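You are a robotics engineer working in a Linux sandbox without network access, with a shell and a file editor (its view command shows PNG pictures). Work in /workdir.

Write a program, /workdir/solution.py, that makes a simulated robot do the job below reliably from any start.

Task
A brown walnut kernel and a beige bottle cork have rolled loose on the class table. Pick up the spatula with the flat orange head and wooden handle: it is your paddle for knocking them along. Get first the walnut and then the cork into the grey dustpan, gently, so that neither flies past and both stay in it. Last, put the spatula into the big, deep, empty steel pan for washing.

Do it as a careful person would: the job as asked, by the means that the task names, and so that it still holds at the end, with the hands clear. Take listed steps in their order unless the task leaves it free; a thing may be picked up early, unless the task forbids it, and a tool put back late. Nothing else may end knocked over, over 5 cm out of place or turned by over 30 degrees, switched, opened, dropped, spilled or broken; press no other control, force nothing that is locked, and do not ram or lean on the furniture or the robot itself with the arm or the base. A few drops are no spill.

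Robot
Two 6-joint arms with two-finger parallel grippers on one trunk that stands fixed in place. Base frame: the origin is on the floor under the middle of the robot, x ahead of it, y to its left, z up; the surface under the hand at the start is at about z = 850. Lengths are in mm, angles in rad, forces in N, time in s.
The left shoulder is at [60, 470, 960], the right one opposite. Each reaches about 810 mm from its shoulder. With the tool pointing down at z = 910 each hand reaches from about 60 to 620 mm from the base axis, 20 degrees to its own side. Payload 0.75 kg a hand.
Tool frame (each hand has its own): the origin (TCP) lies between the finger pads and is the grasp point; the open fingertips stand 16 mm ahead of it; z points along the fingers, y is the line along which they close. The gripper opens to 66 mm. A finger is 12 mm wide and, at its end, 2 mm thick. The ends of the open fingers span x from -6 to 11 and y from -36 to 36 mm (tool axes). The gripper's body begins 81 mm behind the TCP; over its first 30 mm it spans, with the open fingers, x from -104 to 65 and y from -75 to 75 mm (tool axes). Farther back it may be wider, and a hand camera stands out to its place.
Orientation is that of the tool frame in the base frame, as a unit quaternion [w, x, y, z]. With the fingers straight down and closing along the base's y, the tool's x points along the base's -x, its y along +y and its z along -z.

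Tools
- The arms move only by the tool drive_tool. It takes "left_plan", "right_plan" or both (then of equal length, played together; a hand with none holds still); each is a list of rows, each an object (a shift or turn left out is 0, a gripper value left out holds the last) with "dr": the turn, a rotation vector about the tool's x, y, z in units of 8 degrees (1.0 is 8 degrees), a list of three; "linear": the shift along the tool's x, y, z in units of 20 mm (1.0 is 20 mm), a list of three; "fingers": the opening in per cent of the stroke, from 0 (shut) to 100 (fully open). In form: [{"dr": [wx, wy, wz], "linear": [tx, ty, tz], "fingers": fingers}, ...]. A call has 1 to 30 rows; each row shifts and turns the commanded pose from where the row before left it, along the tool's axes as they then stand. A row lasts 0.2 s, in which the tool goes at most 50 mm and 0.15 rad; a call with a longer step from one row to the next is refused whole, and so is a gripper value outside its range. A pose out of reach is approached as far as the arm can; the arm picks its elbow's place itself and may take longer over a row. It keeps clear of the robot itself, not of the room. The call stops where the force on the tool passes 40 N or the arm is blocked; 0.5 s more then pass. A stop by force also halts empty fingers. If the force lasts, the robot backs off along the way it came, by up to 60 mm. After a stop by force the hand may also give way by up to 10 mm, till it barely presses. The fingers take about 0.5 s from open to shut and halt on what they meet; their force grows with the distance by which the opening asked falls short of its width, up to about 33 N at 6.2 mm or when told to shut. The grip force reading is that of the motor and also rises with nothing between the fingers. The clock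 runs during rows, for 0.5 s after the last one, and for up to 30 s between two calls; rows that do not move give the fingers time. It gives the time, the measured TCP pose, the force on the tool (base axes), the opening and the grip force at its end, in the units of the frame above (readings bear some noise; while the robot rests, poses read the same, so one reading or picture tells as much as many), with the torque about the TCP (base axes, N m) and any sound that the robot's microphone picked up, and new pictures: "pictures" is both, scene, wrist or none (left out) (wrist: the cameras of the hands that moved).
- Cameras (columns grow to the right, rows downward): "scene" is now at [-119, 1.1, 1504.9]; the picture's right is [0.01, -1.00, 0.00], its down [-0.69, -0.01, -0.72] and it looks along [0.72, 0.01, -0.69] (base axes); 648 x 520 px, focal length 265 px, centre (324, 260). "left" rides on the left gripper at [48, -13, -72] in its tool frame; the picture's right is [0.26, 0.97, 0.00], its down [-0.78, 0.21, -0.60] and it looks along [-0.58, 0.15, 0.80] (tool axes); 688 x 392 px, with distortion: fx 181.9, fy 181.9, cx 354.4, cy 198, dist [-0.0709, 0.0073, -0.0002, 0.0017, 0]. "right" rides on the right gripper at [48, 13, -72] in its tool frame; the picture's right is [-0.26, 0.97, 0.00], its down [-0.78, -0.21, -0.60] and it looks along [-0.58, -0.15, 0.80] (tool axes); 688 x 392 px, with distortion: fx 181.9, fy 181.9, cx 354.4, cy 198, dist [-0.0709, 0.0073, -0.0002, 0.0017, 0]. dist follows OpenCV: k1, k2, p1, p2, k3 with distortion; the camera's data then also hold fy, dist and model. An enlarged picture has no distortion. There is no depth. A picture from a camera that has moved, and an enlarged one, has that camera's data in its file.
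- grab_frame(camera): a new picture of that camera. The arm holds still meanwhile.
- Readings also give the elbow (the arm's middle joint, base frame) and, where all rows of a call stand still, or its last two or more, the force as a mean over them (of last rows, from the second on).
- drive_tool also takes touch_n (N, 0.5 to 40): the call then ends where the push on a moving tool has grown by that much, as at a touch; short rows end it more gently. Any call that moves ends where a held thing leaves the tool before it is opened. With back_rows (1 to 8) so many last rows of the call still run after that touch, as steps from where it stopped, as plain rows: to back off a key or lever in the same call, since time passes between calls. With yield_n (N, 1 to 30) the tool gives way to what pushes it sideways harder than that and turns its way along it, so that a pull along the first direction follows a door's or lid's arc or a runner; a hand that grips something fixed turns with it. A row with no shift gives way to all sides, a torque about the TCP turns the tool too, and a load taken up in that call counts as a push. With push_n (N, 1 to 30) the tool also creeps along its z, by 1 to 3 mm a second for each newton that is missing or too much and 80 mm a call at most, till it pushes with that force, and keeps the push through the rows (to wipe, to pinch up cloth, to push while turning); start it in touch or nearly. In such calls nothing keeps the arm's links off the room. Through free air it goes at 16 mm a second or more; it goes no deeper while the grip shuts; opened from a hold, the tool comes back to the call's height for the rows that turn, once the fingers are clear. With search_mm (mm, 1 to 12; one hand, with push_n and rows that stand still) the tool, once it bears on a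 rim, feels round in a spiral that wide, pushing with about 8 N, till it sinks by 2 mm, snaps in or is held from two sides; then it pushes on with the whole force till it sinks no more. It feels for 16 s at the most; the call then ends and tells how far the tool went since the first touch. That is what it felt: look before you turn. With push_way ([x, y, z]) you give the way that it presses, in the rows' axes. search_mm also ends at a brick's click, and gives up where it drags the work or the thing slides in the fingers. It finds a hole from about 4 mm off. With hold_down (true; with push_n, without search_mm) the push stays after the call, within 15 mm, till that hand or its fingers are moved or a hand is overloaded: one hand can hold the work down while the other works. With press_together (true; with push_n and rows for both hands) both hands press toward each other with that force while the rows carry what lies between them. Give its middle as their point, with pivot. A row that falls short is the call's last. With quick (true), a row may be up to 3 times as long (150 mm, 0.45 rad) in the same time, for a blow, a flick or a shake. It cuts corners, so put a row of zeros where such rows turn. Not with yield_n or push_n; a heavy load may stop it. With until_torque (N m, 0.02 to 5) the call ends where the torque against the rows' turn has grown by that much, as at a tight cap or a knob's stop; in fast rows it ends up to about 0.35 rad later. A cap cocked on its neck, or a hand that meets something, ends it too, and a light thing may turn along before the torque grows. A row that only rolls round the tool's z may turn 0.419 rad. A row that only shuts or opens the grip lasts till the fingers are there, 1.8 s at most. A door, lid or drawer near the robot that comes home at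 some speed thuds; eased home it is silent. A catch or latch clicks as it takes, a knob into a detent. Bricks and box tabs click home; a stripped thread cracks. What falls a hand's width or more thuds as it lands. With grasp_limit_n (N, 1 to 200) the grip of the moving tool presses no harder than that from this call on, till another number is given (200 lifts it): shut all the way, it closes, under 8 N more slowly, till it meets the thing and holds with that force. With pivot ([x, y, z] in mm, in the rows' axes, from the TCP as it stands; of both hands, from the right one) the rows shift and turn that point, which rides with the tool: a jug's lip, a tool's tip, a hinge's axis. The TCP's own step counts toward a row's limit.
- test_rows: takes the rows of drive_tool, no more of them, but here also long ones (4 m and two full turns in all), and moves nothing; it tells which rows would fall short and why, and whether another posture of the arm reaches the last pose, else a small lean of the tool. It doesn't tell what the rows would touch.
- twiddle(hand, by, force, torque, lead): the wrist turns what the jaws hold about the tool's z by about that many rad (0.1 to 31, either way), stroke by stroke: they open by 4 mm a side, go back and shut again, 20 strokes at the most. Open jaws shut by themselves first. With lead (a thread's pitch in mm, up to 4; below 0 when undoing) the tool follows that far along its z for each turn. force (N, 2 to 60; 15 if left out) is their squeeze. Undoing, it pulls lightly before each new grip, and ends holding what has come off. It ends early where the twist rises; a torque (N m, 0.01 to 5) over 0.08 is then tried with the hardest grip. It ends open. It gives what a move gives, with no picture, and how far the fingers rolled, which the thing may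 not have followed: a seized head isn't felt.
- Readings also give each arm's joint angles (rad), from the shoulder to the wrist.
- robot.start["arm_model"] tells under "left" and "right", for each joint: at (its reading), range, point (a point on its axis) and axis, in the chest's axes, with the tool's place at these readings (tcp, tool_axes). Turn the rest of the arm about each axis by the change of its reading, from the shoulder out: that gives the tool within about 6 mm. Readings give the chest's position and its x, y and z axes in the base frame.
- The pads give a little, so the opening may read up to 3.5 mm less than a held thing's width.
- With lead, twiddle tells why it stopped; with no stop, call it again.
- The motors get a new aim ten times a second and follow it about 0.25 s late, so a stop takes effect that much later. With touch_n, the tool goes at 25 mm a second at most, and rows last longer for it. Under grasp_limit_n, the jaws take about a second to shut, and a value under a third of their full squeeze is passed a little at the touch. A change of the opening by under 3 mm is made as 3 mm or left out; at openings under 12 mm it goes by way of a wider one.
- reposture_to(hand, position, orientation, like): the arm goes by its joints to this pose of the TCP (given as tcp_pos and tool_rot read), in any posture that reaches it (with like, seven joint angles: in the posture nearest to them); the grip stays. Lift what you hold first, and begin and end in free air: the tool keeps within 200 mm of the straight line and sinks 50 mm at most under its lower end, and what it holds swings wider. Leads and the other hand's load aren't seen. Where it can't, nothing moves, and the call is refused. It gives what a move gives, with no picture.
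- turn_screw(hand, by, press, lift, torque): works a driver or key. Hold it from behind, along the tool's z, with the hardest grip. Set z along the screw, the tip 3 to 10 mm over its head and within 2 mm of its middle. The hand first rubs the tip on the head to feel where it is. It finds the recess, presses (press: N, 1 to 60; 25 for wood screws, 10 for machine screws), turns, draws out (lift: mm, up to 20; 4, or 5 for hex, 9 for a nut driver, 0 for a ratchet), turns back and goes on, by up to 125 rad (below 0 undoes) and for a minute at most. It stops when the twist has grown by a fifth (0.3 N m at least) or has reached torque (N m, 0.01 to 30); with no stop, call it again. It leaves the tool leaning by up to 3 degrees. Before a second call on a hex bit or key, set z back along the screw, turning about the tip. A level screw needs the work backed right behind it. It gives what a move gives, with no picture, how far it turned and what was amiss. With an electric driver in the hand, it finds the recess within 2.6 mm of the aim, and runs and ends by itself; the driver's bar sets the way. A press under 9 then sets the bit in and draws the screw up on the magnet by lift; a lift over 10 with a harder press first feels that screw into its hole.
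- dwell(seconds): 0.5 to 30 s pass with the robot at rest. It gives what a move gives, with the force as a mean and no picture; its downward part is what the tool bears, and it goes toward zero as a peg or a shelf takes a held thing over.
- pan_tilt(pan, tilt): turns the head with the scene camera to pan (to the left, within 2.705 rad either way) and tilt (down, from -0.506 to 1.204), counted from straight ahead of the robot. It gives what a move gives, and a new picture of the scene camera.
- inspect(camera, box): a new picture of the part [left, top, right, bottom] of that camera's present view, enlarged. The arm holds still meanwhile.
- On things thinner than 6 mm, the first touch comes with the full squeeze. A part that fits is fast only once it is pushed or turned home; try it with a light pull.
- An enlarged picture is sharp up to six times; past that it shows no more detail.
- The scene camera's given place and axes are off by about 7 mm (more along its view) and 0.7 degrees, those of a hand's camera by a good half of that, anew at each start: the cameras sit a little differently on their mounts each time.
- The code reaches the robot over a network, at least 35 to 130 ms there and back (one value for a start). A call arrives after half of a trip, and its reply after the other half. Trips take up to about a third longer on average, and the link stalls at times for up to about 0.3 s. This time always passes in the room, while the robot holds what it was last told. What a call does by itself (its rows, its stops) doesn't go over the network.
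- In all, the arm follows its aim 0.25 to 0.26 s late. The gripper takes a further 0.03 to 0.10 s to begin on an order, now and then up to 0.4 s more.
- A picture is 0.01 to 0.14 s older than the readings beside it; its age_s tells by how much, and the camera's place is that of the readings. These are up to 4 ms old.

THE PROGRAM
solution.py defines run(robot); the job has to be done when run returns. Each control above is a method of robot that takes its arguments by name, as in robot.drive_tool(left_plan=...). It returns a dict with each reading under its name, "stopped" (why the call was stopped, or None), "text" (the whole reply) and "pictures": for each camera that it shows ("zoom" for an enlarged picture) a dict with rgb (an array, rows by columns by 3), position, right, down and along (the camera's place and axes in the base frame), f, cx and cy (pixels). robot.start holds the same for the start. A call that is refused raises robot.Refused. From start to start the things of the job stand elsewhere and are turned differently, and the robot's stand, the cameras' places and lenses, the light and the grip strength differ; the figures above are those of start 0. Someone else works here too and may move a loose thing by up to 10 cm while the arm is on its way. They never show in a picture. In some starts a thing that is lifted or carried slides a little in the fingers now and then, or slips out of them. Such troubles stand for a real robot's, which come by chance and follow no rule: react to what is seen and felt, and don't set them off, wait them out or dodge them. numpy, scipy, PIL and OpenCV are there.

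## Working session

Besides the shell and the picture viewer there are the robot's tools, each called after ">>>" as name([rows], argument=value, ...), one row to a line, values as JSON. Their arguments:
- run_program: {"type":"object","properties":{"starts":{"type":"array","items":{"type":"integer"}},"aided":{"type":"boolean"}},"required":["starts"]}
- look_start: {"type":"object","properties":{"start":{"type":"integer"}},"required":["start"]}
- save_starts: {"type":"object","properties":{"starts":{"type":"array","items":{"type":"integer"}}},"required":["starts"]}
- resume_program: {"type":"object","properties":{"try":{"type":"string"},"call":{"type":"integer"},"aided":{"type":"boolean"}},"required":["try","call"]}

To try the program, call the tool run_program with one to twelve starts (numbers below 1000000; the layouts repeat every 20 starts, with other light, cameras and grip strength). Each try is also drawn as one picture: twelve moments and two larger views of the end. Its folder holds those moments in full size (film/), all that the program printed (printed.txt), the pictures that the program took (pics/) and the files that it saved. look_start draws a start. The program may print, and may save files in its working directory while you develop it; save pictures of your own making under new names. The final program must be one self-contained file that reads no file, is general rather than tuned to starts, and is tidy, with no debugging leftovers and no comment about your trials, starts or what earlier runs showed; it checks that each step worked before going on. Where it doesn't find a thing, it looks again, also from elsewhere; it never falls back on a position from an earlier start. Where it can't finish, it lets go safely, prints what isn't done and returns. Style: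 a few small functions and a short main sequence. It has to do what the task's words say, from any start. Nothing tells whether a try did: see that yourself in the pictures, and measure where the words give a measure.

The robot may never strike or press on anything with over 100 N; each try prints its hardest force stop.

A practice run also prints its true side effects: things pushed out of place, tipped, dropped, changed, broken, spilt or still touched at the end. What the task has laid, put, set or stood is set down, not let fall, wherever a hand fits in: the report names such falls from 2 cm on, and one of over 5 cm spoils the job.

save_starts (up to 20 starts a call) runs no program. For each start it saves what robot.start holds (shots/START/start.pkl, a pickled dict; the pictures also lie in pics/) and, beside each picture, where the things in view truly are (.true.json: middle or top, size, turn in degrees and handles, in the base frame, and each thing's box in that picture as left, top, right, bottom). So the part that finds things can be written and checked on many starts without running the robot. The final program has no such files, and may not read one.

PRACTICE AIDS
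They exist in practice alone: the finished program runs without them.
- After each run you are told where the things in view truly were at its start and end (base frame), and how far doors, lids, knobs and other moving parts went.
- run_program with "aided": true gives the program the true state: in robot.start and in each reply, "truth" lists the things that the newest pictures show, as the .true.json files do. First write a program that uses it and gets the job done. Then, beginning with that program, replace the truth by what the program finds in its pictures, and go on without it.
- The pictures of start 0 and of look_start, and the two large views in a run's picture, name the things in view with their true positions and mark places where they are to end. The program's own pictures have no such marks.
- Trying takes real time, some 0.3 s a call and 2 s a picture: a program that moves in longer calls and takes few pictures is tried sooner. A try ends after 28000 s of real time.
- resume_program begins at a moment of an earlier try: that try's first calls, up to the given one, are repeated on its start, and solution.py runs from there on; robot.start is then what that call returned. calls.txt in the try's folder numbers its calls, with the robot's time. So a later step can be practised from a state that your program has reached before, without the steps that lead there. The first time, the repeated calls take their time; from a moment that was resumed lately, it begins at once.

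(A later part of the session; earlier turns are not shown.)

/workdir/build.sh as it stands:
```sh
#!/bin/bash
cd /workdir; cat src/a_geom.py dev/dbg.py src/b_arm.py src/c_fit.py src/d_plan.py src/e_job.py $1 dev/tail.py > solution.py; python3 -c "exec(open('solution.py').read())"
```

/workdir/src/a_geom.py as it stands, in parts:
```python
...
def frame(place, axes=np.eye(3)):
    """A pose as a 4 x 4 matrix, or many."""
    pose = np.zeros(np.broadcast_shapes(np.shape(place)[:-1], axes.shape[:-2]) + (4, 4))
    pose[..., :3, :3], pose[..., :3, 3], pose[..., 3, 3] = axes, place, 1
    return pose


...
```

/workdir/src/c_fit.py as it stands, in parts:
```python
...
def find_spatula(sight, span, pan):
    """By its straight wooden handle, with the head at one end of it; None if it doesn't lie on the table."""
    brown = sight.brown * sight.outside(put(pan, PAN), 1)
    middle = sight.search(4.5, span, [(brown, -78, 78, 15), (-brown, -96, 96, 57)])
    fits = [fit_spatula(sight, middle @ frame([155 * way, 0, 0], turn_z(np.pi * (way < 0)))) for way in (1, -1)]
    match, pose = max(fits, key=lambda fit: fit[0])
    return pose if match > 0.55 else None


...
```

```bash
cd /workdir && cat src/e_job.py dev/dbg.py dev/tail.py
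```

```text
# ---------------------------------------------------------------- the job

REST = rad([-20, 10, 67, 0, 103, 70])           # hand out of the head's view, over the neighbouring mat
TOUR = rad([[48, 10, 70, 0, 100, 48], [45, 5, 92, 30, 32, 140], [48, 15, 72, -20, 65, -60]])
LOOKOUTS = rad([[20, 15, 65, 0, 100, 20], [45, 15, 65, 0, 100, 45], [15, 10, 70, 0, 100, 105]])
FINGERTIP = np.array([5.0, 0, 16])
GAP = 4.5                                       # under the blade's edge while it pushes
FLICK = ((3, 8), (9, 16), (20, 22))             # forward and up, to roll a thing over the lip's edge


def apart(a, b, middle):
    """How far two poses of a thing differ, a degree counting as 2 mm."""
    return max(norm(put(a, middle) - put(b, middle)), 2 * np.degrees(np.arccos(np.clip(a[:3, 0] @ b[:3, 0], -1, 1))))


class Job:
    """The robot with what it knows. Each step does one thing and tells whether its goal was already reached."""

    def __init__(self, robot):
        self.calibration = Calibration()
        self.left, self.right = (Arm(robot, side, self.calibration) for side in ("left", "right"))
        for arm in (self.left, self.right):
            arm.reposture(REST)
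        self.head = Head(robot, self.calibration)
        self.holder = self.seat = self.scene = self.home = self.stand = None
        self.fresh = self.washed = False

    def until(self, tries, step, *arguments):
        """Look and act till the step's goal is reached."""
        reason = "it took too many tries"
        for _ in range(tries):
            try:
                if not self.fresh:
                    self.look()
                if step(*arguments):
                    return
            except Trouble as trouble:
                DEBUG('TROUBLE', trouble)
                reason = trouble
            self.fresh = False
        raise Trouble(reason)

    # Looking and moving about

    def look(self):
        for arm in (self.left, self.right):
            if np.abs(arm.q - REST).max() > 0.1:
                self.travel(arm, REST)
        if self.holder:
            self.measure_seat()
        self.overview = self.head.survey()
        held = self.holder.pose() @ self.seat if self.holder else None
        self.scene, self.fresh = Scene(self.calibration.head(self.overview), held), True
        DEBUG_SCENE(self)

    def measure_seat(self):
        arm = self.holder
        if arm.gap < 9:
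            self.holder = None
            return
        _, tilt, shift, _ = self.calibration.arm(arm.side)
        view = arm.picture()
        seat, match = find_seat(view.placed(view.place + shift, turn(tilt) @ view.axes), self.seat)
        DEBUG_SEAT(self, view, seat, match)
        if match > 0.5:
            self.seat = seat

    def sight(self, arm):
        """Take a hand picture and learn the arm's errors from it."""
        view = arm.picture()
        self.calibration.update(arm.side, arm.q, view, self.overview)
        KEEP('sight', v=vars(view), q=arm.q, side=arm.side, x=self.calibration.x.copy())
        return Sight(straightened(self.calibration.hand(arm.side, arm.q, view)))

    def search(self, found):
        """Look down with the left hand's camera for what the head doesn't see."""
        for q in LOOKOUTS:
            if not found():
                self.travel(self.left, q)
                self.scene.add(self.sight(self.left), self.left.pose() @ self.seat if self.holder else None)
        return found()

    def travel(self, arm, q, fingers=None):
        """Swing to a posture, raising the arm on the way as far as needed."""
        if not np.isfinite(q).all():
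            raise Trouble(f"the {arm.side} arm can't reach that far")
        points = np.vstack([GRIPPER, put(self.seat, SPATULA)]) if arm is self.holder else GRIPPER

        def risk(path):
            swept = put(np.array([arm.pose(step) for step in path]), points)
            room = np.minimum(self.scene.clearance(swept), swept[..., 2] - TABLE - 20).min(1)
            return np.sum(ramp(room, 35, -5) ** 3) + len(path) / 100

        lifts = np.outer(rad([0, 8, 16, 24, 32]), [0, -1, 0, 0, 0, 0])
        paths = [arm.path(arm.q + lift, q + lift, q) for lift in lifts]
        DEBUG('travel', arm.side, np.degrees(q).round(), [round(float(risk(p)), 2) for p in paths])
        arm.follow(min(paths, key=risk), fingers)

    def calibrate(self, arm):
        """Show a hand's camera the mat from different postures."""
        if self.calibration.pictures[arm.side] >= 3:
            return True
        for q in TOUR:
            self.travel(arm, q)
            self.sight(arm)

    # Taking and laying down

    def come_down(self, arm, tool, point):
        for height, step in ((25, 12), (8, 6), (0, 4)):
            arm.line(raised(tool, height), step)
        arm.settle(tool, point)

    def take_spatula(self, arm, tool):
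        spatula = self.scene.spatula
        self.travel(arm, arm.joints(raised(spatula @ tool, HOVER)), fingers=65)
        sight = self.sight(arm)
        _, seen = fit_spatula(sight, spatula)
        DEBUG_VIEW('take', sight, [put(seen, HANDLE), put(seen, BLADE)], sight.wood(put(seen, HANDLE)) / sight.area(put(seen, HANDLE)), (inv(spatula) @ seen)[:3, 3], apart(seen, spatula, HANDLE.mean(0)))
        if sight.wood(put(seen, HANDLE)) < 0.3 * sight.area(put(seen, HANDLE)) or apart(seen, spatula, HANDLE.mean(0)) > 14:
            raise Trouble("the spatula isn't where it was")
        self.come_down(arm, seen @ tool, FINGERTIP)
        arm.grip(0)
        DEBUG('gripped', arm.gap, (inv(seen @ tool) @ arm.pose())[:3, 3])
        if 11 < arm.gap < 19:
            self.holder, self.seat = arm, inv(tool)
        else:
            arm.grip(65)
        arm.line(raised(seen @ tool, HOVER), 10)

    def lay_spatula(self, place):
        arm, tool = self.holder, place @ inv(self.seat)
        self.travel(arm, arm.joints(raised(tool, HOVER)))
        self.sight(arm)
        self.release(raised(tool, 1), HOVER)

    def release(self, tool, rise):
        arm = self.holder
        self.come_down(arm, tool, FINGERTIP)
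        DEBUG_TRUTH(self, 'release')
        arm.grip(50)
        self.holder = None
        arm.line(raised(tool, rise), 12)

    def fetch(self, taker, options):
        """One step toward this arm holding the spatula with one of these grasps."""
        if self.holder:
            return self.lay_spatula(plan_relay(self.scene, [(self.holder, inv(self.seat), 1)], taker, options)[2])
        if not self.search(lambda: self.scene.spatula is not None):
            raise Trouble("the spatula wasn't found")
        tool, worth = best_grasp(taker, self.scene, [self.scene.spatula], options)
        arm, place = taker, None
        if worth < 0.3:
            grasps, welcome = TO_CARRY
            carriers = [(arm, tool, worth) for arm in (self.left, self.right)
                        for tool, worth in zip(grasps, welcome * freedom(arm, self.scene, self.scene.spatula @ grasps)) if worth]
            arm, tool, place = plan_relay(self.scene, carriers, taker, options)
        if self.calibrate(arm):
            self.take_spatula(arm, tool)
            if self.holder and place is not None:
                self.lay_spatula(place)

    # The dustpan

    def slide_dustpan(self, goal):
        """Move the dustpan by its handle, unless it stands there already."""
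        arm, dustpan = self.left, self.scene.dustpan
        if apart(dustpan, goal, np.array([170, 0, 0])) < 25:
            return True
        if arm is self.holder:
            return self.fetch(self.right, TO_WASH)
        tool, worth = best_grasp(arm, self.scene, [dustpan, goal], TO_SLIDE, "grip", "walls", "floor")
        if worth == 0:
            raise Trouble("the dustpan's handle is out of reach")
        self.travel(arm, arm.joints(raised(dustpan @ tool, HOVER)), fingers=80)
        sight = self.sight(arm)
        DEBUG_VIEW('slide', sight, [put(dustpan, DUSTPAN), put(dustpan, bar(212, 340, 24, 24, 50))], sight.edges(put(dustpan, DUSTPAN_EDGES)))
        self.come_down(arm, dustpan @ tool, FINGERTIP)
        try:
            arm.grip(0)
            DEBUG_TRUTH(self, 'handle', arm.gap)
            count = int(norm((goal - dustpan)[:3, 3]) / 30) + 1
            for pose in between(dustpan, goal, count) if arm.gap > 12 else []:
                arm.line(pose @ tool, 6)
            DEBUG_TRUTH(self, 'slid', arm.gap)
        finally:
            arm.grip(80)
            arm.line(raised(arm.pose(), HOVER), 12)

    def dustpan_creep(self):
        """Where along its length the dustpan stands now, counted from where it stood in the overview."""
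        dustpan = self.scene.dustpan
        sight, shifts = Sight(self.head.look_at(put(dustpan, np.array([100, 0, 20])))), np.arange(-6, 30, 0.25)
        return shifts[np.argmax([sight.edges(put(dustpan, DUSTPAN_EDGES + [x, 0, 0])) for x in shifts])]

    # Sweeping

    def sweep(self, name):
        scene = self.scene
        if not self.search(lambda: scene.things[name] is not None):
            raise Trouble(f"the {name} wasn't found")
        if scene.swept(name):
            return True
        if self.holder is not self.left:
            self.stand = plan_shift(self.left, scene) if self.stand is None else self.stand
            if self.holder or self.slide_dustpan(self.stand):
                self.fetch(self.left, TO_SWEEP)
            return False
        angle, lever = np.degrees(np.arccos(self.seat[2, 0])), (self.seat[:3, 3] - PAD) @ self.seat[:3, 0]
        cost, push = plan_push(self.left, self.seat, scene, name)
        if 35 < angle < 85 and 165 < lever < 212 and cost < NEVER:
            self.push(name, *push)
        else:
            self.stand = None
            self.fetch(self.left, TO_SWEEP)

    def push(self, name, blade, way, stroke):
        """Bring the blade down behind a thing and push. Where it catches on the dustpan's lip, flick it over."""
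        arm, scene, tip = self.holder, self.scene, self.seat[:3, 3]

        def tool(ahead, rise=0.0):
            edge = put(frame(way * ahead) @ blade, BLADE[BLADE[:, 0] > -2])
            return frame(way * ahead + UP * (TABLE + floor_under(scene, edge) + GAP + rise - edge[:, 2].min())) @ blade @ inv(self.seat)

        def depth(ahead):
            x, y, _ = put(inv(scene.dustpan), blade[:3, 3] + way * (ahead + 4))
            return x if abs(y) < 125 and way @ scene.dustpan[:3, 0] > 0.5 else -np.inf

        DEBUG('PUSH', name, blade[:2, 3], way[:2] * 10, stroke, 'depth', depth(0), depth(stroke))
        self.travel(arm, arm.joints(tool(0, HOVER)))
        self.sight(arm)
        arm.settle(tool(0, HOVER), tip, (4, 4, 6))
        self.come_down(arm, tool(0), tip)
        DEBUG_TRUTH(self, 'down', name)
        done, creep = 0.0, self.dustpan_creep() if depth(stroke) > -36 else None
        while done < stroke:
            done = min(stroke, done + (6 if -42 < depth(done) < -8 else np.clip(-36 - depth(done), 6, 22) if depth(done) < -8 else 14))
            arm.line(tool(done), 6)
            DEBUG_TRUTH(self, 'd%.0f' % max(depth(done), -999), name) if depth(done) > -36 or done == stroke else None
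            if depth(done) > -36 and self.dustpan_creep() > creep + 1.9:
                DEBUG('FLICK')
                arm.follow(arm.joints(np.array([tool(done + ahead, rise) for ahead, rise in FLICK])))
                done += FLICK[-1][0]
                DEBUG_TRUTH(self, 'flicked', name)
                break
        else:
            arm.line(tool(done - 6, 8), 6)
        arm.line(tool(done - 6, HOVER), 15)

    # Washing

    def wash(self):
        if self.washed:
            return True
        if self.holder is not self.right:
            return self.fetch(self.right, TO_WASH)
        arm, place = self.right, place_in_pan(self.right, self.scene, self.seat)
        self.travel(arm, arm.joints(raised(place @ inv(self.seat), 120)))
        sight = self.sight(arm)
        pan = sight.outline(PAN_EDGES, self.scene.pan)
        DEBUG_VIEW('pan', sight, [put(pan, PAN_EDGES.reshape(-1, 3))], sight.edges(put(pan, PAN_EDGES)), (inv(self.scene.pan) @ pan)[:3, 3])
        arm.settle(raised(place @ inv(self.seat), 120), self.seat[:3, 3])
        self.release(raised(place @ inv(self.seat), 7), 120)
        sight = self.sight(arm)
        match, seen = fit_spatula(sight, place)
        DEBUG_VIEW('washed', sight, [put(seen, HANDLE), put(seen, BLADE)], match)
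        self.washed = True


def run(robot):
    job = Job(robot)
    try:
        job.until(4, job.calibrate, job.left)
        job.home = job.scene.dustpan
        for name in ("walnut", "cork"):
            job.until(25, job.sweep, name)
        job.until(6, job.slide_dustpan, job.home)
        job.until(10, job.wash)
    except Trouble as trouble:
        print("Not done:", trouble)
import pickle as _pk, time as _time, traceback as _tb
np.set_printoptions(precision=1, suppress=True, linewidth=190)
_LOG=[]; _OUT=[]; _T0=_time.time(); _TRUTH={}; _ST={'clock':0,'n':0,'pics':0}
def DEBUG(*a):
    s='%5.0f #%d '%(_ST['clock'],_ST['n'])+' '.join(str(round(float(x),2) if isinstance(x,(float,np.floating)) else x) for x in a)
    if globals().get('ECHO'): print(s[9:])
    else:
        with open('debug.txt','a') as f: f.write(s+'\n')
def KEEP(tag,**k): _LOG.append((tag,dict(k,T=dict(_TRUTH),n=_ST['n'])))
def DUMP():
    _pk.dump(_LOG,open('log.pkl','wb'))
def DEBUG_ERR(arm,last): pass
def _yaw(P): return round(float(np.degrees(np.arctan2(P[1,0],P[0,0]))))
def _t(n): 
    t=_TRUTH.get(n); return '' if t is None else '(%d %d %d y%d t%d)'%(*t['centre'][:2],t['centre'][2]-851,t['yaw'],t['tilt'])
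def DEBUG_SCENE(job):
    s=job.scene; KEEP('scene',v=vars(job.overview),x=job.calibration.x.copy(),s=dict(vars(s)),held=None if not job.holder else job.holder.pose()@job.seat)
    DEBUG('SCENE dp',put(s.dustpan,np.array([171.5,0,0]))[:2],_yaw(s.dustpan),_t('dustpan'),'pan',s.pan[:2,3],_yaw(s.pan),_t('deep steel pan'),'sp',None if s.spatula is None else (put(s.spatula,np.array([-117.5,0,0]))[:2],_yaw(s.spatula)),_t('dough spatula'))
    DEBUG('      ',*[x for n,m in (('walnut','walnut kernel'),('cork','bottle cork')) for x in (n,None if s.things[n] is None else '%s in dp %s'%(s.things[n][:2],put(inv(s.dustpan),s.things[n])[:2]),_t(m))])
def _seat(seat): 
    S=(PAD-seat[:3,3])@seat[:3,:3]; return 'angle %.1f pad %s'%(np.degrees(np.arctan2(-seat[0,0],seat[2,0])),S)
def DEBUG_SEAT(job,view,seat,match):
    KEEP('seat',v=vars(view),x=job.calibration.x.copy(),side=job.holder.side,q=job.holder.q,seat=seat,before=job.seat); DEBUG('seat',_seat(seat),'match',match,'gap',job.holder.gap)
def DEBUG_VIEW(tag,sight,solids,*a):
    im=sight.view.rgb[...,::-1].copy()
    for s in solids: cv2.polylines(im,[sight.hull(s).round().astype(np.int32)],True,(0,255,0),1)
    cv2.imwrite('dv_%03d_%s.png'%(_ST['n'],tag),im); KEEP('view_'+tag,v=vars(sight.view),solids=solids); DEBUG(tag,*a)
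def DEBUG_TRUTH(job,tag,*a):
    if not _TRUTH: return
    if not tag.startswith('d') or tag in('down','d-999'):
        p=job.left.pose()[:3,3] if job.holder is not job.right else job.right.pose()[:3,3]
        job.left.robot.grab_frame(camera=(job.holder or job.left).side)
    out=[]
    if job.holder:
        W=job.holder.pose()@job.seat; t=_TRUTH['dough spatula']
        out=['tip',W[:2,3],'low %.1f true %.0f'%(put(W,bar(-235,0,52,8,0,0))[:,2].min()-TABLE,t['foot_top_z'][0]-TABLE),'cerr',put(W,np.array([-117.5,0,0]))-t['centre']]
    DEBUG('   ',tag,*a,*out,'W',_t('walnut kernel'),'C',_t('bottle cork'),'D',_t('dustpan'))
class _Spy:
    def __init__(s,r): s._r=r; s.start=r.start; s.Refused=r.Refused; s._see(r.start)
    def _see(s,r):
        for t in r.get('truth') or []: _TRUTH[t['name']]=t
        _ST['clock']=r.get('clock',_ST['clock'])
    def __getattr__(s,k):
        def f(**a):
            _ST['n']+=1; r=getattr(s._r,k)(**a); s._see(r)
            for l in r['text'].split('\n'):
                if 'sound' in l.lower() or 'heard' in l.lower(): DEBUG('SOUND',l[:150])
            return r
        return f
_run=run
def run(robot):
    try: _run(_Spy(robot))
    except Exception: DEBUG('CRASH',_tb.format_exc()); raise
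    finally: DEBUG('END real %.0f'%(_time.time()-_T0)); DUMP()
```

```bash
cd /workdir && python3 - <<'E'
import re
s=open('src/c_fit.py').read()
s=s.replace("middle @ frame([155 * way, 0, 0], turn_z","middle @ frame([155 * way, 0, 4.5], turn_z")
open('src/c_fit.py','w').write(s)
E
./build.sh; cat tools_truth.py; python3 tools_truth.py | head -120; ls dev
```

```text
import json,glob,pickle
def truth(s):
    T={}
    for c in ('scene','left','right'):
        for t in json.load(open(f'shots/{s}/pics/000_{c}.true.json'))['things']:
            T.setdefault(t['name'],t)
    return T
if __name__=='__main__':
  for s in range(20):
    T=truth(s)
    d=pickle.load(open(f'shots/{s}/start.pkl','rb'))
    print(s,'L',d['left_tcp_pos'],'R',d['right_tcp_pos'],d['head pan, tilt'],d['pictures']['scene']['position'],d['pictures']['scene']['f'], d['chest position'])
    for n,t in T.items():
        print('   ',n,t.get('centre'),t.get('size'),t.get('yaw'),t.get('tilt'),t.get('foot_top_z'),t.get('handles',''),t.get('corners',''))
0 L [274.8, 94.9, 1136.3] R [311.5, -169.5, 1136.4] [0.012, 0.768] [-1.1900e+02  1.1000e+00  1.5049e+03] 264.9 [-0.1, -0.0, 960.0]
    dough spatula [432.0, -61.0, 856.0] [235.0, 52.0, 9.0] -69.0 0 [851.0, 860.0]  
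    walnut kernel [494.0, 129.0, 855.0] [30.0, 22.0, 14.0] 57.0 23 [842.0, 869.0]  
    dustpan [587.0, 290.0, 883.0] [343.0, 245.0, 64.0] 180.0 0 [851.0, 915.0] [[706.0, 289.0, 900.0]] 
    bottle cork [557.0, -48.0, 865.0] [26.0, 26.0, 30.0] 115.0 0 [850.0, 880.0]  
    deep steel pan [503.0, -309.0, 901.0] [259.0, 194.0, 100.0] 5.0 0 [851.0, 951.0]  
    baking mat [550.0, 53.0, 851.0] None None None None  [[300.0, -292.0, 851.0], [799.0, -292.0, 851.0], [800.0, 398.0, 851.0], [300.0, 398.0, 851.0]]
1 L [295.4, 195.7, 1137.2] R [281.9, -68.6, 1135.3] [-0.066, 0.73] [-117.3   -5.9 1508.2] 297.7 [-0.0, 0.1, 960.0]
    dough spatula [341.0, -27.0, 856.0] [235.0, 52.0, 9.0] -175.0 0 [851.0, 860.0]  
    walnut kernel [359.0, 110.0, 855.0] [30.0, 22.0, 14.0] -174.0 23 [842.0, 869.0]  
    dustpan [537.0, 290.0, 883.0] [343.0, 245.0, 64.0] 180.0 0 [851.0, 915.0] [[656.0, 290.0, 900.0]] 
    bottle cork [450.0, 80.0, 865.0] [26.0, 26.0, 30.0] -180.0 0 [850.0, 880.0]  
    deep steel pan [500.0, -250.0, 901.0] [259.0, 194.0, 100.0] -90.0 0 [851.0, 951.0]  
    baking mat [500.0, 53.0, 851.0] None None None None  [[250.0, -292.0, 851.0], [750.0, -292.0, 851.0], [750.0, 398.0, 851.0], [250.0, 398.0, 851.0]]
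2 L [265.2, 118.4, 1136.1] R [281.0, -73.9, 1135.6] [-0.003, 0.974] [-1.3110e+02 -2.0000e-01  1.4879e+03] 269.0 [-0.2, 0.0, 959.9]
    dough spatula [298.0, -166.0, 856.0] [235.0, 52.0, 9.0] 93.0 0 [851.0, 860.0]  
    walnut kernel [412.0, 136.0, 855.0] [30.0, 22.0, 14.0] -169.0 24 [841.0, 869.0]  
    dustpan [537.0, 290.0, 883.0] [343.0, 245.0, 64.0] 180.0 0 [851.0, 915.0] [[656.0, 290.0, 900.0]] 
    bottle cork [482.0, 121.0, 865.0] [26.0, 26.0, 30.0] -91.0 0 [850.0, 880.0]  
    deep steel pan [565.0, -309.0, 901.0] [259.0, 194.0, 100.0] -79.0 0 [851.0, 951.0]  
    baking mat [500.0, 53.0, 851.0] None None None None  [[250.0, -292.0, 851.0], [749.0, -290.0, 851.0], [750.0, 398.0, 851.0], [250.0, 398.0, 851.0]]
3 L [283.1, 66.4, 1134.9] R [261.6, -124.3, 1136.6] [-0.211, 0.782] [-121.6  -18.2 1503.6] 283.9 [-0.0, 0.0, 959.9]
    dough spatula [302.0, -183.0, 856.0] [235.0, 52.0, 9.0] -96.0 2 [850.0, 862.0]  
    walnut kernel [339.0, 77.0, 856.0] [30.0, 22.0, 14.0] 165.0 20 [843.0, 868.0]  
    dustpan [588.0, 190.0, 883.0] [343.0, 245.0, 64.0] 180.0 0 [851.0, 915.0] [[706.0, 190.0, 900.0]] 
    bottle cork [456.0, 5.0, 865.0] [26.0, 26.0, 30.0] 75.0 0 [850.0, 880.0]  
    deep steel pan [522.0, -263.0, 901.0] [259.0, 194.0, 100.0] -157.0 0 [851.0, 951.0]  
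    baking mat [550.0, -47.0, 851.0] None None None None  [[300.0, -392.0, 851.0], [800.0, -392.0, 851.0], [800.0, 297.0, 851.0], [300.0, 298.0, 851.0]]
4 L [312.4, 168.1, 1136.2] R [277.3, -84.4, 1135.8] [-0.019, 0.789] [-120.1   -1.6 1502.9] 322.9 [-0.0, 0.3, 960.0]
    dough spatula [391.0, -19.0, 856.0] [235.0, 52.0, 9.0] -19.0 0 [851.0, 860.0]  
    walnut kernel [422.0, 98.0, 856.0] [30.0, 22.0, 14.0] 61.0 18 [843.0, 868.0]  
    dustpan [588.0, 340.0, 883.0] [343.0, 245.0, 64.0] 180.0 0 [851.0, 915.0] [[706.0, 340.0, 900.0]] 
    bottle cork [474.0, 116.0, 865.0] [26.0, 26.0, 30.0] -144.0 0 [850.0, 880.0]  
    deep steel pan [598.0, -255.0, 901.0] [259.0, 194.0, 100.0] 108.0 0 [851.0, 951.0]  
    baking mat [550.0, 103.0, 851.0] None None None None  [[300.0, -242.0, 851.0], [800.0, -242.0, 851.0], [800.0, 448.0, 851.0], [300.0, 448.0, 851.0]]
5 L [276.3, 90.3, 1136.0] R [266.0, -115.8, 1136.6] [-0.072, 0.817] [-121.8   -6.1 1500.6] 315.1 [0.0, -0.1, 960.0]
    dough spatula [406.0, -46.0, 856.0] [235.0, 52.0, 9.0] 0.0 0 [851.0, 860.0]  
    walnut kernel [417.0, 34.0, 855.0] [30.0, 22.0, 14.0] 156.0 23 [842.0, 869.0]  
    dustpan [607.0, 274.0, 883.0] [343.0, 245.0, 64.0] -1.0 0 [851.0, 915.0] [[489.0, 277.0, 900.0]] 
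    bottle cork [529.0, 40.0, 865.0] [26.0, 26.0, 30.0] 131.0 0 [850.0, 880.0]  
    deep steel pan [648.0, -330.0, 901.0] [259.0, 194.0, 100.0] -167.0 0 [851.0, 951.0]  
    baking mat [600.0, 53.0, 851.0] None None None None  [[350.0, -292.0, 851.0], [850.0, -292.0, 851.0], [850.0, 398.0, 851.0], [350.0, 398.0, 851.0]]
6 L [281.6, 215.7, 1158.9] R [278.4, -82.4, 1136.2] [0.066, 0.813] [-121.6    5.7 1500.8] 318.7 [0.0, -0.2, 960.1]
    dough spatula [301.0, -16.0, 856.0] [235.0, 52.0, 9.0] -112.0 0 [851.0, 861.0]  
    walnut kernel [371.0, 174.0, 856.0] [30.0, 22.0, 14.0] -38.0 18 [843.0, 868.0]  
    dustpan [502.0, 366.0, 883.0] [343.0, 245.0, 64.0] 176.0 0 [851.0, 915.0] [[620.0, 357.0, 900.0]] 
    bottle cork [531.0, 161.0, 865.0] [26.0, 26.0, 30.0] -114.0 0 [850.0, 880.0]  
    deep steel pan [592.0, -244.0, 901.0] [259.0, 194.0, 100.0] -83.0 0 [851.0, 951.0]  
    baking mat [500.0, 103.0, 851.0] None None None None  [[250.0, -242.0, 851.0], [750.0, -242.0, 851.0], [750.0, 448.0, 851.0], [250.0, 448.0, 851.0]]
7 L [264.4, 119.9, 1136.4] R [275.2, -92.4, 1136.1] [-0.007, 0.833] [-1.2240e+02 -6.0000e-01  1.4992e+03] 289.9 [-0.0, 0.1, 959.9]
    dough spatula [329.0, -95.0, 856.0] [235.0, 52.0, 9.0] -53.0 0 [851.0, 860.0]  
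    walnut kernel [453.0, 108.0, 856.0] [30.0, 22.0, 14.0] 132.0 19 [843.0, 868.0]  
    dustpan [453.0, 290.0, 883.0] [343.0, 245.0, 64.0] 172.0 0 [851.0, 915.0] [[571.0, 272.0, 900.0]] 
    bottle cork [606.0, 75.0, 865.0] [26.0, 26.0, 30.0] 85.0 0 [850.0, 880.0]  
    deep steel pan [588.0, -302.0, 901.0] [259.0, 194.0, 100.0] 124.0 0 [851.0, 951.0]  
    baking mat [550.0, 53.0, 851.0] None None None None  [[300.0, -292.0, 851.0], [800.0, -292.0, 851.0], [800.0, 398.0, 851.0], [300.0, 398.0, 851.0]]
8 L [297.5, 192.9, 1137.3] R [281.2, -72.7, 1135.3] [0.131, 0.644] [-114.3   12.2 1516.1] 258.5 [0.0, -0.0, 959.9]
    dough spatula [484.0, -30.0, 856.0] [235.0, 52.0, 9.0] 152.0 0 [851.0, 860.0]  
    walnut kernel [567.0, 173.0, 856.0] [30.0, 22.0, 14.0] -123.0 18 [843.0, 868.0]  
    dustpan [533.0, 352.0, 883.0] [343.0, 245.0, 64.0] -1.0 0 [851.0, 915.0] [[414.0, 354.0, 900.0]] 
    bottle cork [558.0, 80.0, 865.0] [26.0, 26.0, 30.0] 28.0 0 [850.0, 880.0]  
    deep steel pan [654.0, -313.0, 901.0] [259.0, 194.0, 100.0] 177.0 0 [851.0, 951.0]  
9 L [258.3, 132.4, 1136.0] R [272.0, -100.7, 1135.8] [0.016, 0.916] [-1.2740e+02  1.3000e+00  1.4924e+03] 302.8 [-0.1, -0.1, 960.0]
    dough spatula [342.0, -80.0, 856.0] [235.0, 52.0, 9.0] -85.0 0 [851.0, 860.0]  
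    walnut kernel [338.0, 161.0, 855.0] [30.0, 22.0, 14.0] -19.0 23 [842.0, 869.0]  
    dustpan [547.0, 357.0, 883.0] [343.0, 245.0, 64.0] -179.0 0 [851.0, 915.0] [[666.0, 358.0, 900.0]] 
    bottle cork [330.0, 75.0, 865.0] [26.0, 26.0, 30.0] 96.0 0 [850.0, 880.0]  
    deep steel pan [523.0, -311.0, 901.0] [259.0, 194.0, 100.0] -97.0 0 [851.0, 951.0]  
    baking mat [500.0, 103.0, 851.0] None None None None  [[250.0, -242.0, 851.0], [750.0, -242.0, 851.0], [750.0, 448.0, 851.0], [250.0, 448.0, 851.0]]
10 L [280.6, 75.4, 1136.0] R [290.9, -202.2, 1173.5] [-0.079, 0.702] [-116.1   -7.1 1510.8] 279.8 [-0.1, -0.2, 960.0]
    dough spatula [326.0, -155.0, 856.0] [235.0, 52.0, 9.0] -82.0 0 [851.0, 860.0]  
    walnut kernel [305.0, 69.0, 856.0] [30.0, 22.0, 14.0] -149.0 19 [843.0, 868.0]  
    dustpan [582.0, 193.0, 883.0] [343.0, 245.0, 64.0] -173.0 0 [851.0, 915.0] [[700.0, 207.0, 900.0]] 
    bottle cork [559.0, -27.0, 865.0] [26.0, 26.0, 30.0] 60.0 0 [850.0, 880.0]  
    deep steel pan [596.0, -445.0, 901.0] [259.0, 194.0, 100.0] -70.0 0 [851.0, 951.0]  
    baking mat [550.0, -47.0, 851.0] None None None None  [[300.0, -392.0, 851.0], [800.0, -392.0, 851.0], [800.0, 298.0, 851.0], [300.0, 298.0, 851.0]]
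11 L [283.3, 63.4, 1135.8] R [286.5, -209.4, 1137.5] [-0.049, 0.857] [-124.    -4.1 1497.1] 273.6 [-0.0, -0.1, 960.0]
    dough spatula [394.0, -113.0, 856.0] [235.0, 52.0, 9.0] 3.0 0 [851.0, 860.0]  
    walnut kernel [319.0, -33.0, 855.0] [30.0, 22.0, 14.0] -95.0 24 [841.0, 869.0]  
    dustpan [588.0, 190.0, 883.0] [343.0, 245.0, 64.0] 180.0 0 [851.0, 915.0] [[706.0, 190.0, 900.0]] 
    bottle cork [456.0, 19.0, 865.0] [26.0, 26.0, 30.0] -80.0 0 [850.0, 880.0]  
    deep steel pan [547.0, -458.0, 901.0] [259.0, 194.0, 100.0] -135.0 0 [851.0, 951.0]  
    baking mat [550.0, -47.0, 851.0] None None None None  [[300.0, -392.0, 851.0], [800.0, -392.0, 851.0], [800.0, 298.0, 851.0], [300.0, 298.0, 851.0]]
12 L [267.1, 113.7, 1136.4] R [264.4, -119.9, 1136.8] [-0.051, 0.852] [-123.7   -4.1 1497.6] 258.9 [-0.0, -0.3, 960.1]
    dough spatula [319.0, -65.0, 856.0] [235.0, 52.0, 9.0] -79.0 0 [851.0, 860.0]  
    walnut kernel [338.0, 184.0, 856.0] [30.0, 22.0, 14.0] -31.0 18 [843.0, 868.0]  
    dustpan [588.0, 290.0, 883.0] [343.0, 245.0, 64.0] 180.0 0 [851.0, 915.0] [[706.0, 289.0, 900.0]] 
    bottle cork [618.0, 87.0, 865.0] [26.0, 26.0, 30.0] -174.0 0 [850.0, 880.0]  
    deep steel pan [627.0, -317.0, 901.0] [259.0, 194.0, 100.0] -66.0 0 [851.0, 951.0]  
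    baking mat [550.0, 53.0, 851.0] None None None None  [[300.0, -292.0, 851.0], [800.0, -292.0, 851.0], [800.0, 398.0, 851.0], [300.0, 398.0, 851.0]]
13 L [275.8, 91.3, 1136.1] R [269.6, -107.3, 1135.7] [-0.136, 0.796] [-121.3  -11.7 1502.3] 317.3 [-0.0, 0.2, 960.0]
    dough spatula [300.0, -92.0, 856.0] [235.0, 52.0, 9.0] 161.0 0 [851.0, 860.0]  
    walnut kernel [352.0, 33.0, 855.0] [30.0, 22.0, 14.0] -2.0 23 [842.0, 869.0]  
    dustpan [492.0, 225.0, 883.0] [343.0, 245.0, 64.0] 8.0 0 [851.0, 915.0] [[375.0, 208.0, 900.0]] 
    bottle cork [399.0, 22.0, 865.0] [26.0, 26.0, 30.0] 64.0 0 [850.0, 880.0]  
    deep steel pan [432.0, -359.0, 901.0] [259.0, 194.0, 100.0] 147.0 0 [851.0, 951.0]  
    baking mat [500.0, 3.0, 851.0] None None None None  [[250.0, -342.0, 851.0], [750.0, -342.0, 851.0], [750.0, 348.0, 851.0], [250.0, 348.0, 851.0]]
14 L [304.8, 180.8, 1136.8] R [267.4, -112.4, 1136.2] [0.021, 0.963] [-130.4    1.6 1488.7] 275.6 [0.1, -0.0, 960.0]
    dough spatula [401.0, -11.0, 856.0] [235.0, 52.0, 9.0] 180.0 0 [851.0, 860.0]  
    walnut kernel [513.0, 133.0, 856.0] [30.0, 22.0, 14.0] 72.0 18 [843.0, 868.0]  
    dustpan [587.0, 290.0, 883.0] [343.0, 245.0, 64.0] 180.0 0 [851.0, 915.0] [[706.0, 289.0, 900.0]] 
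    bottle cork [572.0, 26.0, 865.0] [26.0, 26.0, 30.0] -91.0 0 [850.0, 880.0]  
    deep steel pan [519.0, -313.0, 901.0] [259.0, 194.0, 100.0] 178.0 0 [851.0, 951.0]  
    baking mat [550.0, 53.0, 851.0] None None None None  [[300.0, -292.0, 851.0], [800.0, -292.0, 851.0], [800.0, 398.0, 851.0], [300.0, 398.0, 851.0]]
15 L [283.1, 64.5, 1136.0] R [264.2, -119.0, 1135.7] [0.087, 0.925] [-128.2    6.8 1491.7] 304.3 [0.1, 0.1, 959.9]
    dough spatula [483.0, -144.0, 856.0] [235.0, 52.0, 9.0] -157.0 0 [851.0, 860.0]  
    walnut kernel [447.0, 25.0, 855.0] [30.0, 22.0, 14.0] 140.0 23 [842.0, 869.0]  
    dustpan [574.0, 252.0, 883.0] [343.0, 245.0, 64.0] 174.0 0 [851.0, 915.0] [[692.0, 240.0, 900.0]] 
    bottle cork [578.0, 17.0, 865.0] [26.0, 26.0, 30.0] -60.0 0 [850.0, 880.0]  
    deep steel pan [647.0, -416.0, 901.0] [259.0, 194.0, 100.0] 84.0 0 [851.0, 951.0]  
    baking mat [600.0, 3.0, 851.0] None None None None  [[350.0, -342.0, 851.0], [850.0, -342.0, 851.0], [850.0, 348.0, 851.0], [350.0, 348.0, 851.0]]
16 L [279.7, 78.6, 1136.0] R [256.3, -135.9, 1137.0] [-0.052, 0.836] [-122.8   -4.3 1498.9] 298.0 [-0.0, 0.1, 959.8]
    dough spatula [314.0, -100.0, 856.0] [235.0, 52.0, 9.0] -80.0 0 [851.0, 860.0]  
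    walnut kernel [311.0, 60.0, 855.0] [30.0, 22.0, 14.0] -115.0 24 [841.0, 869.0]  
    dustpan [533.0, 252.0, 883.0] [343.0, 245.0, 64.0] 171.0 0 [851.0, 915.0] [[650.0, 234.0, 900.0]] 
    bottle cork [551.0, 38.0, 866.0] [26.0, 26.0, 30.0] -39.0 0 [851.0, 881.0]  
    deep steel pan [492.0, -340.0, 901.0] [259.0, 194.0, 100.0] -92.0 0 [851.0, 951.0]  
    baking mat [500.0, 3.0, 851.0] None None None None  [[250.0, -342.0, 851.0], [750.0, -342.0, 851.0], [750.0, 348.0, 851.0], [251.0, 346.0, 851.0]]
17 L [274.8, 93.3, 1136.5] R [258.0, -132.6, 1136.8] [-0.061, 0.86] [-124.2   -5.1 1496.9] 309.1 [0.0, -0.1, 959.9]
    dough spatula [315.0, -104.0, 856.0] [235.0, 52.0, 9.0] -96.0 0 [851.0, 860.0]  
base.py
data.py
dbg.py
e1.py
e2.py
e3.py
e4.py
e5.py
e6.py
fit1.py
lib.py
mont.py
reg0.py
reg1.py
sheet.py
surv.pkl
t_cal.py
t_grasp.py
t_push.py
t_scene.py
t_seat.py
tail.py
```

>>> run_program(starts=[120,121,125,129], aided=true)

```text
start 120: the program ran to its end; ended at 45 s after 20 calls; force stops 0; side effects: none; picture: runs/010_start120/film.png
truly, at the start (base frame, mm): dough spatula middle [432.0, -61.0, 856.0], turned -69.0 degrees; walnut kernel middle [494.0, 128.0, 855.0], turned 57.0 degrees; dustpan middle [587.0, 290.0, 883.0], turned 180.0 degrees; bottle cork middle [557.0, -48.0, 865.0], turned 115.0 degrees; deep steel pan middle [503.0, -310.0, 901.0], turned 5.0 degrees; baking mat middle [550.0, 53.0, 851.0], its own corners [[301.0, 398.0, 851.0], [300.0, -292.0, 851.0], [799.0, -292.0, 851.0], [800.0, 397.0, 851.0]], 100% lying open
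truly, at the end (base frame, mm): dough spatula middle [432.0, -61.0, 856.0], turned -69.0 degrees; walnut kernel middle [494.0, 128.0, 855.0], turned 57.0 degrees; dustpan middle [587.0, 290.0, 883.0], turned 180.0 degrees; bottle cork middle [557.0, -48.0, 865.0], turned 115.0 degrees; deep steel pan middle [503.0, -310.0, 901.0], turned 5.0 degrees; lidded tub lid middle [570.0, -700.0, 916.0], turned -180.0 degrees; lidded tub middle [570.0, -700.0, 884.0], turned -180.0 degrees; baking mat middle [555.0, -655.0, 851.0], its own corners [[305.0, -315.0, 851.0], [305.0, -995.0, 851.0], [805.0, -995.0, 851.0], [805.0, -315.0, 851.0]], 100% lying open; lidded tub lid middle [580.0, 780.0, 916.0], turned -177.0 degrees; lidded tub middle [580.0, 780.0, 884.0], turned -177.0 degrees; baking mat middle [565.0, 813.0, 851.0], its own corners [[319.0, 1170.0, 851.0], [312.0, 460.0, 851.0], [812.0, 456.0, 851.0], [819.0, 1165.0, 851.0]], 100% lying open
Not done: the dustpan wasn't found

start 121: the program ran to its end; ended at 838 s after 493 calls; force stops 0; side effects: dough spatula is still touched; picture: runs/010_start121/film.png
truly, at the start (base frame, mm): dough spatula middle [341.0, -27.0, 856.0], turned -175.0 degrees; walnut kernel middle [359.0, 110.0, 855.0], turned -174.0 degrees; dustpan middle [537.0, 290.0, 883.0], turned 180.0 degrees; bottle cork middle [450.0, 80.0, 865.0], turned -180.0 degrees; deep steel pan middle [500.0, -250.0, 901.0], turned -90.0 degrees; baking mat middle [500.0, 53.0, 851.0], its own corners [[250.0, 398.0, 851.0], [250.0, -292.0, 851.0], [750.0, -292.0, 851.0], [750.0, 398.0, 851.0]], 100% lying open
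truly, at the end (base frame, mm): dough spatula middle [438.0, -676.0, 1101.0], turned -88.0 degrees; walnut kernel middle [496.0, 221.0, 860.0], turned 89.0 degrees; dustpan middle [551.0, 293.0, 883.0], turned -176.0 degrees; bottle cork middle [487.0, 255.0, 867.0], turned -72.0 degrees; deep steel pan middle [500.0, -250.0, 901.0], turned -90.0 degrees; lidded tub lid middle [520.0, -700.0, 916.0], turned -180.0 degrees; lidded tub middle [520.0, -700.0, 884.0], turned -180.0 degrees; lidded tub lid middle [530.0, 780.0, 916.0], turned -177.0 degrees; baking mat middle [505.0, -655.0, 851.0], its own corners [[255.0, -319.0, 851.0], [255.0, -995.0, 851.0], [755.0, -995.0, 851.0], [755.0, -315.0, 851.0]], 100% lying open; lidded tub middle [530.0, 780.0, 884.0], turned -177.0 degrees; baking mat middle [515.0, 813.0, 851.0], its own corners [[269.0, 1170.0, 851.0], [262.0, 460.0, 851.0], [762.0, 456.0, 851.0], [769.0, 1165.0, 851.0]], 100% lying open; baking spit middle [805.0, 707.0, 882.0], turned -90.0 degrees
solution.py:444: RuntimeWarning: divide by zero encountered in divide
  gain = left[:, 625:635].mean((0, 1)) / right[:, 625:635].mean((0, 1))
solution.py:445: RuntimeWarning: invalid value encountered in multiply
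  joined.rgb = np.hstack([left[:, :630], np.clip(right[:, 630:] * gain, 0, 255).astype(np.uint8)])
solution.py:445: RuntimeWarning: invalid value encountered in cast
  joined.rgb = np.hstack([left[:, :630], np.clip(right[:, 630:] * gain, 0, 255).astype(np.uint8)])
Not done: the dustpan wasn't found

start 125: the program ran to its end; ended at 138 s after 119 calls; force stops 0; side effects: dustpan was pushed out of place; dough spatula is still touched; picture: runs/010_start125/film.png
truly, at the start (base frame, mm): dough spatula middle [406.0, -47.0, 856.0], turned 0.0 degrees; walnut kernel middle [417.0, 34.0, 855.0], turned 156.0 degrees; dustpan middle [607.0, 274.0, 883.0], turned -1.0 degrees; bottle cork middle [529.0, 40.0, 865.0], turned 131.0 degrees; deep steel pan middle [648.0, -331.0, 901.0], turned -167.0 degrees; baking mat middle [600.0, 53.0, 851.0], its own corners [[350.0, 398.0, 851.0], [350.0, -292.0, 851.0], [850.0, -292.0, 851.0], [850.0, 398.0, 851.0]], 100% lying open
truly, at the end (base frame, mm): dough spatula middle [439.0, 671.0, 1062.0], turned 88.0 degrees; walnut kernel middle [417.0, 34.0, 855.0], turned 156.0 degrees; dustpan middle [408.0, 278.0, 883.0], turned -2.0 degrees; bottle cork middle [529.0, 40.0, 865.0], turned 131.0 degrees; deep steel pan middle [648.0, -331.0, 901.0], turned -167.0 degrees; lidded tub lid middle [620.0, -700.0, 916.0], turned -180.0 degrees; lidded tub middle [620.0, -700.0, 884.0], turned -180.0 degrees; baking mat middle [605.0, -655.0, 851.0], its own corners [[355.0, -315.0, 851.0], [355.0, -995.0, 851.0], [855.0, -995.0, 851.0], [854.0, -315.0, 851.0]], 100% lying open; lidded tub lid middle [630.0, 780.0, 916.0], turned -177.0 degrees; lidded tub middle [630.0, 780.0, 884.0],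 turned -177.0 degrees; baking mat middle [615.0, 813.0, 851.0], its own corners [[369.0, 1170.0, 851.0], [362.0, 460.0, 851.0], [862.0, 455.0, 851.0], [869.0, 1165.0, 851.0]], 100% lying open
Not done: the dustpan wasn't found

start 129: the program ran to its end; ended at 450 s after 291 calls; force stops 0; side effects: none; picture: runs/010_start129/film.png
truly, at the start (base frame, mm): dough spatula middle [342.0, -80.0, 856.0], turned -85.0 degrees; walnut kernel middle [338.0, 161.0, 855.0], turned -19.0 degrees; dustpan middle [547.0, 357.0, 883.0], turned -179.0 degrees; bottle cork middle [330.0, 75.0, 865.0], turned 96.0 degrees; deep steel pan middle [523.0, -311.0, 901.0], turned -97.0 degrees; baking mat middle [500.0, 103.0, 851.0], its own corners [[250.0, 448.0, 851.0], [250.0, -242.0, 851.0], [750.0, -242.0, 851.0], [750.0, 448.0, 851.0]], 100% lying open
truly, at the end (base frame, mm): dough spatula middle [523.0, -306.0, 860.0], turned -66.0 degrees; walnut kernel middle [482.0, 281.0, 860.0], turned -27.0 degrees; dustpan middle [557.0, 355.0, 883.0], turned -179.0 degrees; bottle cork middle [491.0, 337.0, 867.0], turned -126.0 degrees; deep steel pan middle [523.0, -311.0, 901.0], turned -97.0 degrees; lidded tub lid middle [520.0, -650.0, 916.0], turned -180.0 degrees; lidded tub middle [520.0, -650.0, 884.0], turned -180.0 degrees; baking mat middle [505.0, -605.0, 851.0], its own corners [[255.0, -265.0, 851.0], [255.0, -945.0, 851.0], [755.0, -945.0, 851.0], [755.0, -265.0, 851.0]], 100% lying open; lidded tub lid middle [530.0, 830.0, 916.0], turned -177.0 degrees; lidded tub middle [530.0, 830.0, 884.0], turned -177.0 degrees; baking mat middle [515.0, 863.0, 851.0], its own corners [[269.0, 1220.0, 851.0], [262.0, 510.0, 851.0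], [762.0, 506.0, 851.0], [769.0, 1215.0, 851.0]], 100% lying open; baking spit middle [805.0, 757.0, 882.0], turned -90.0 degrees
```

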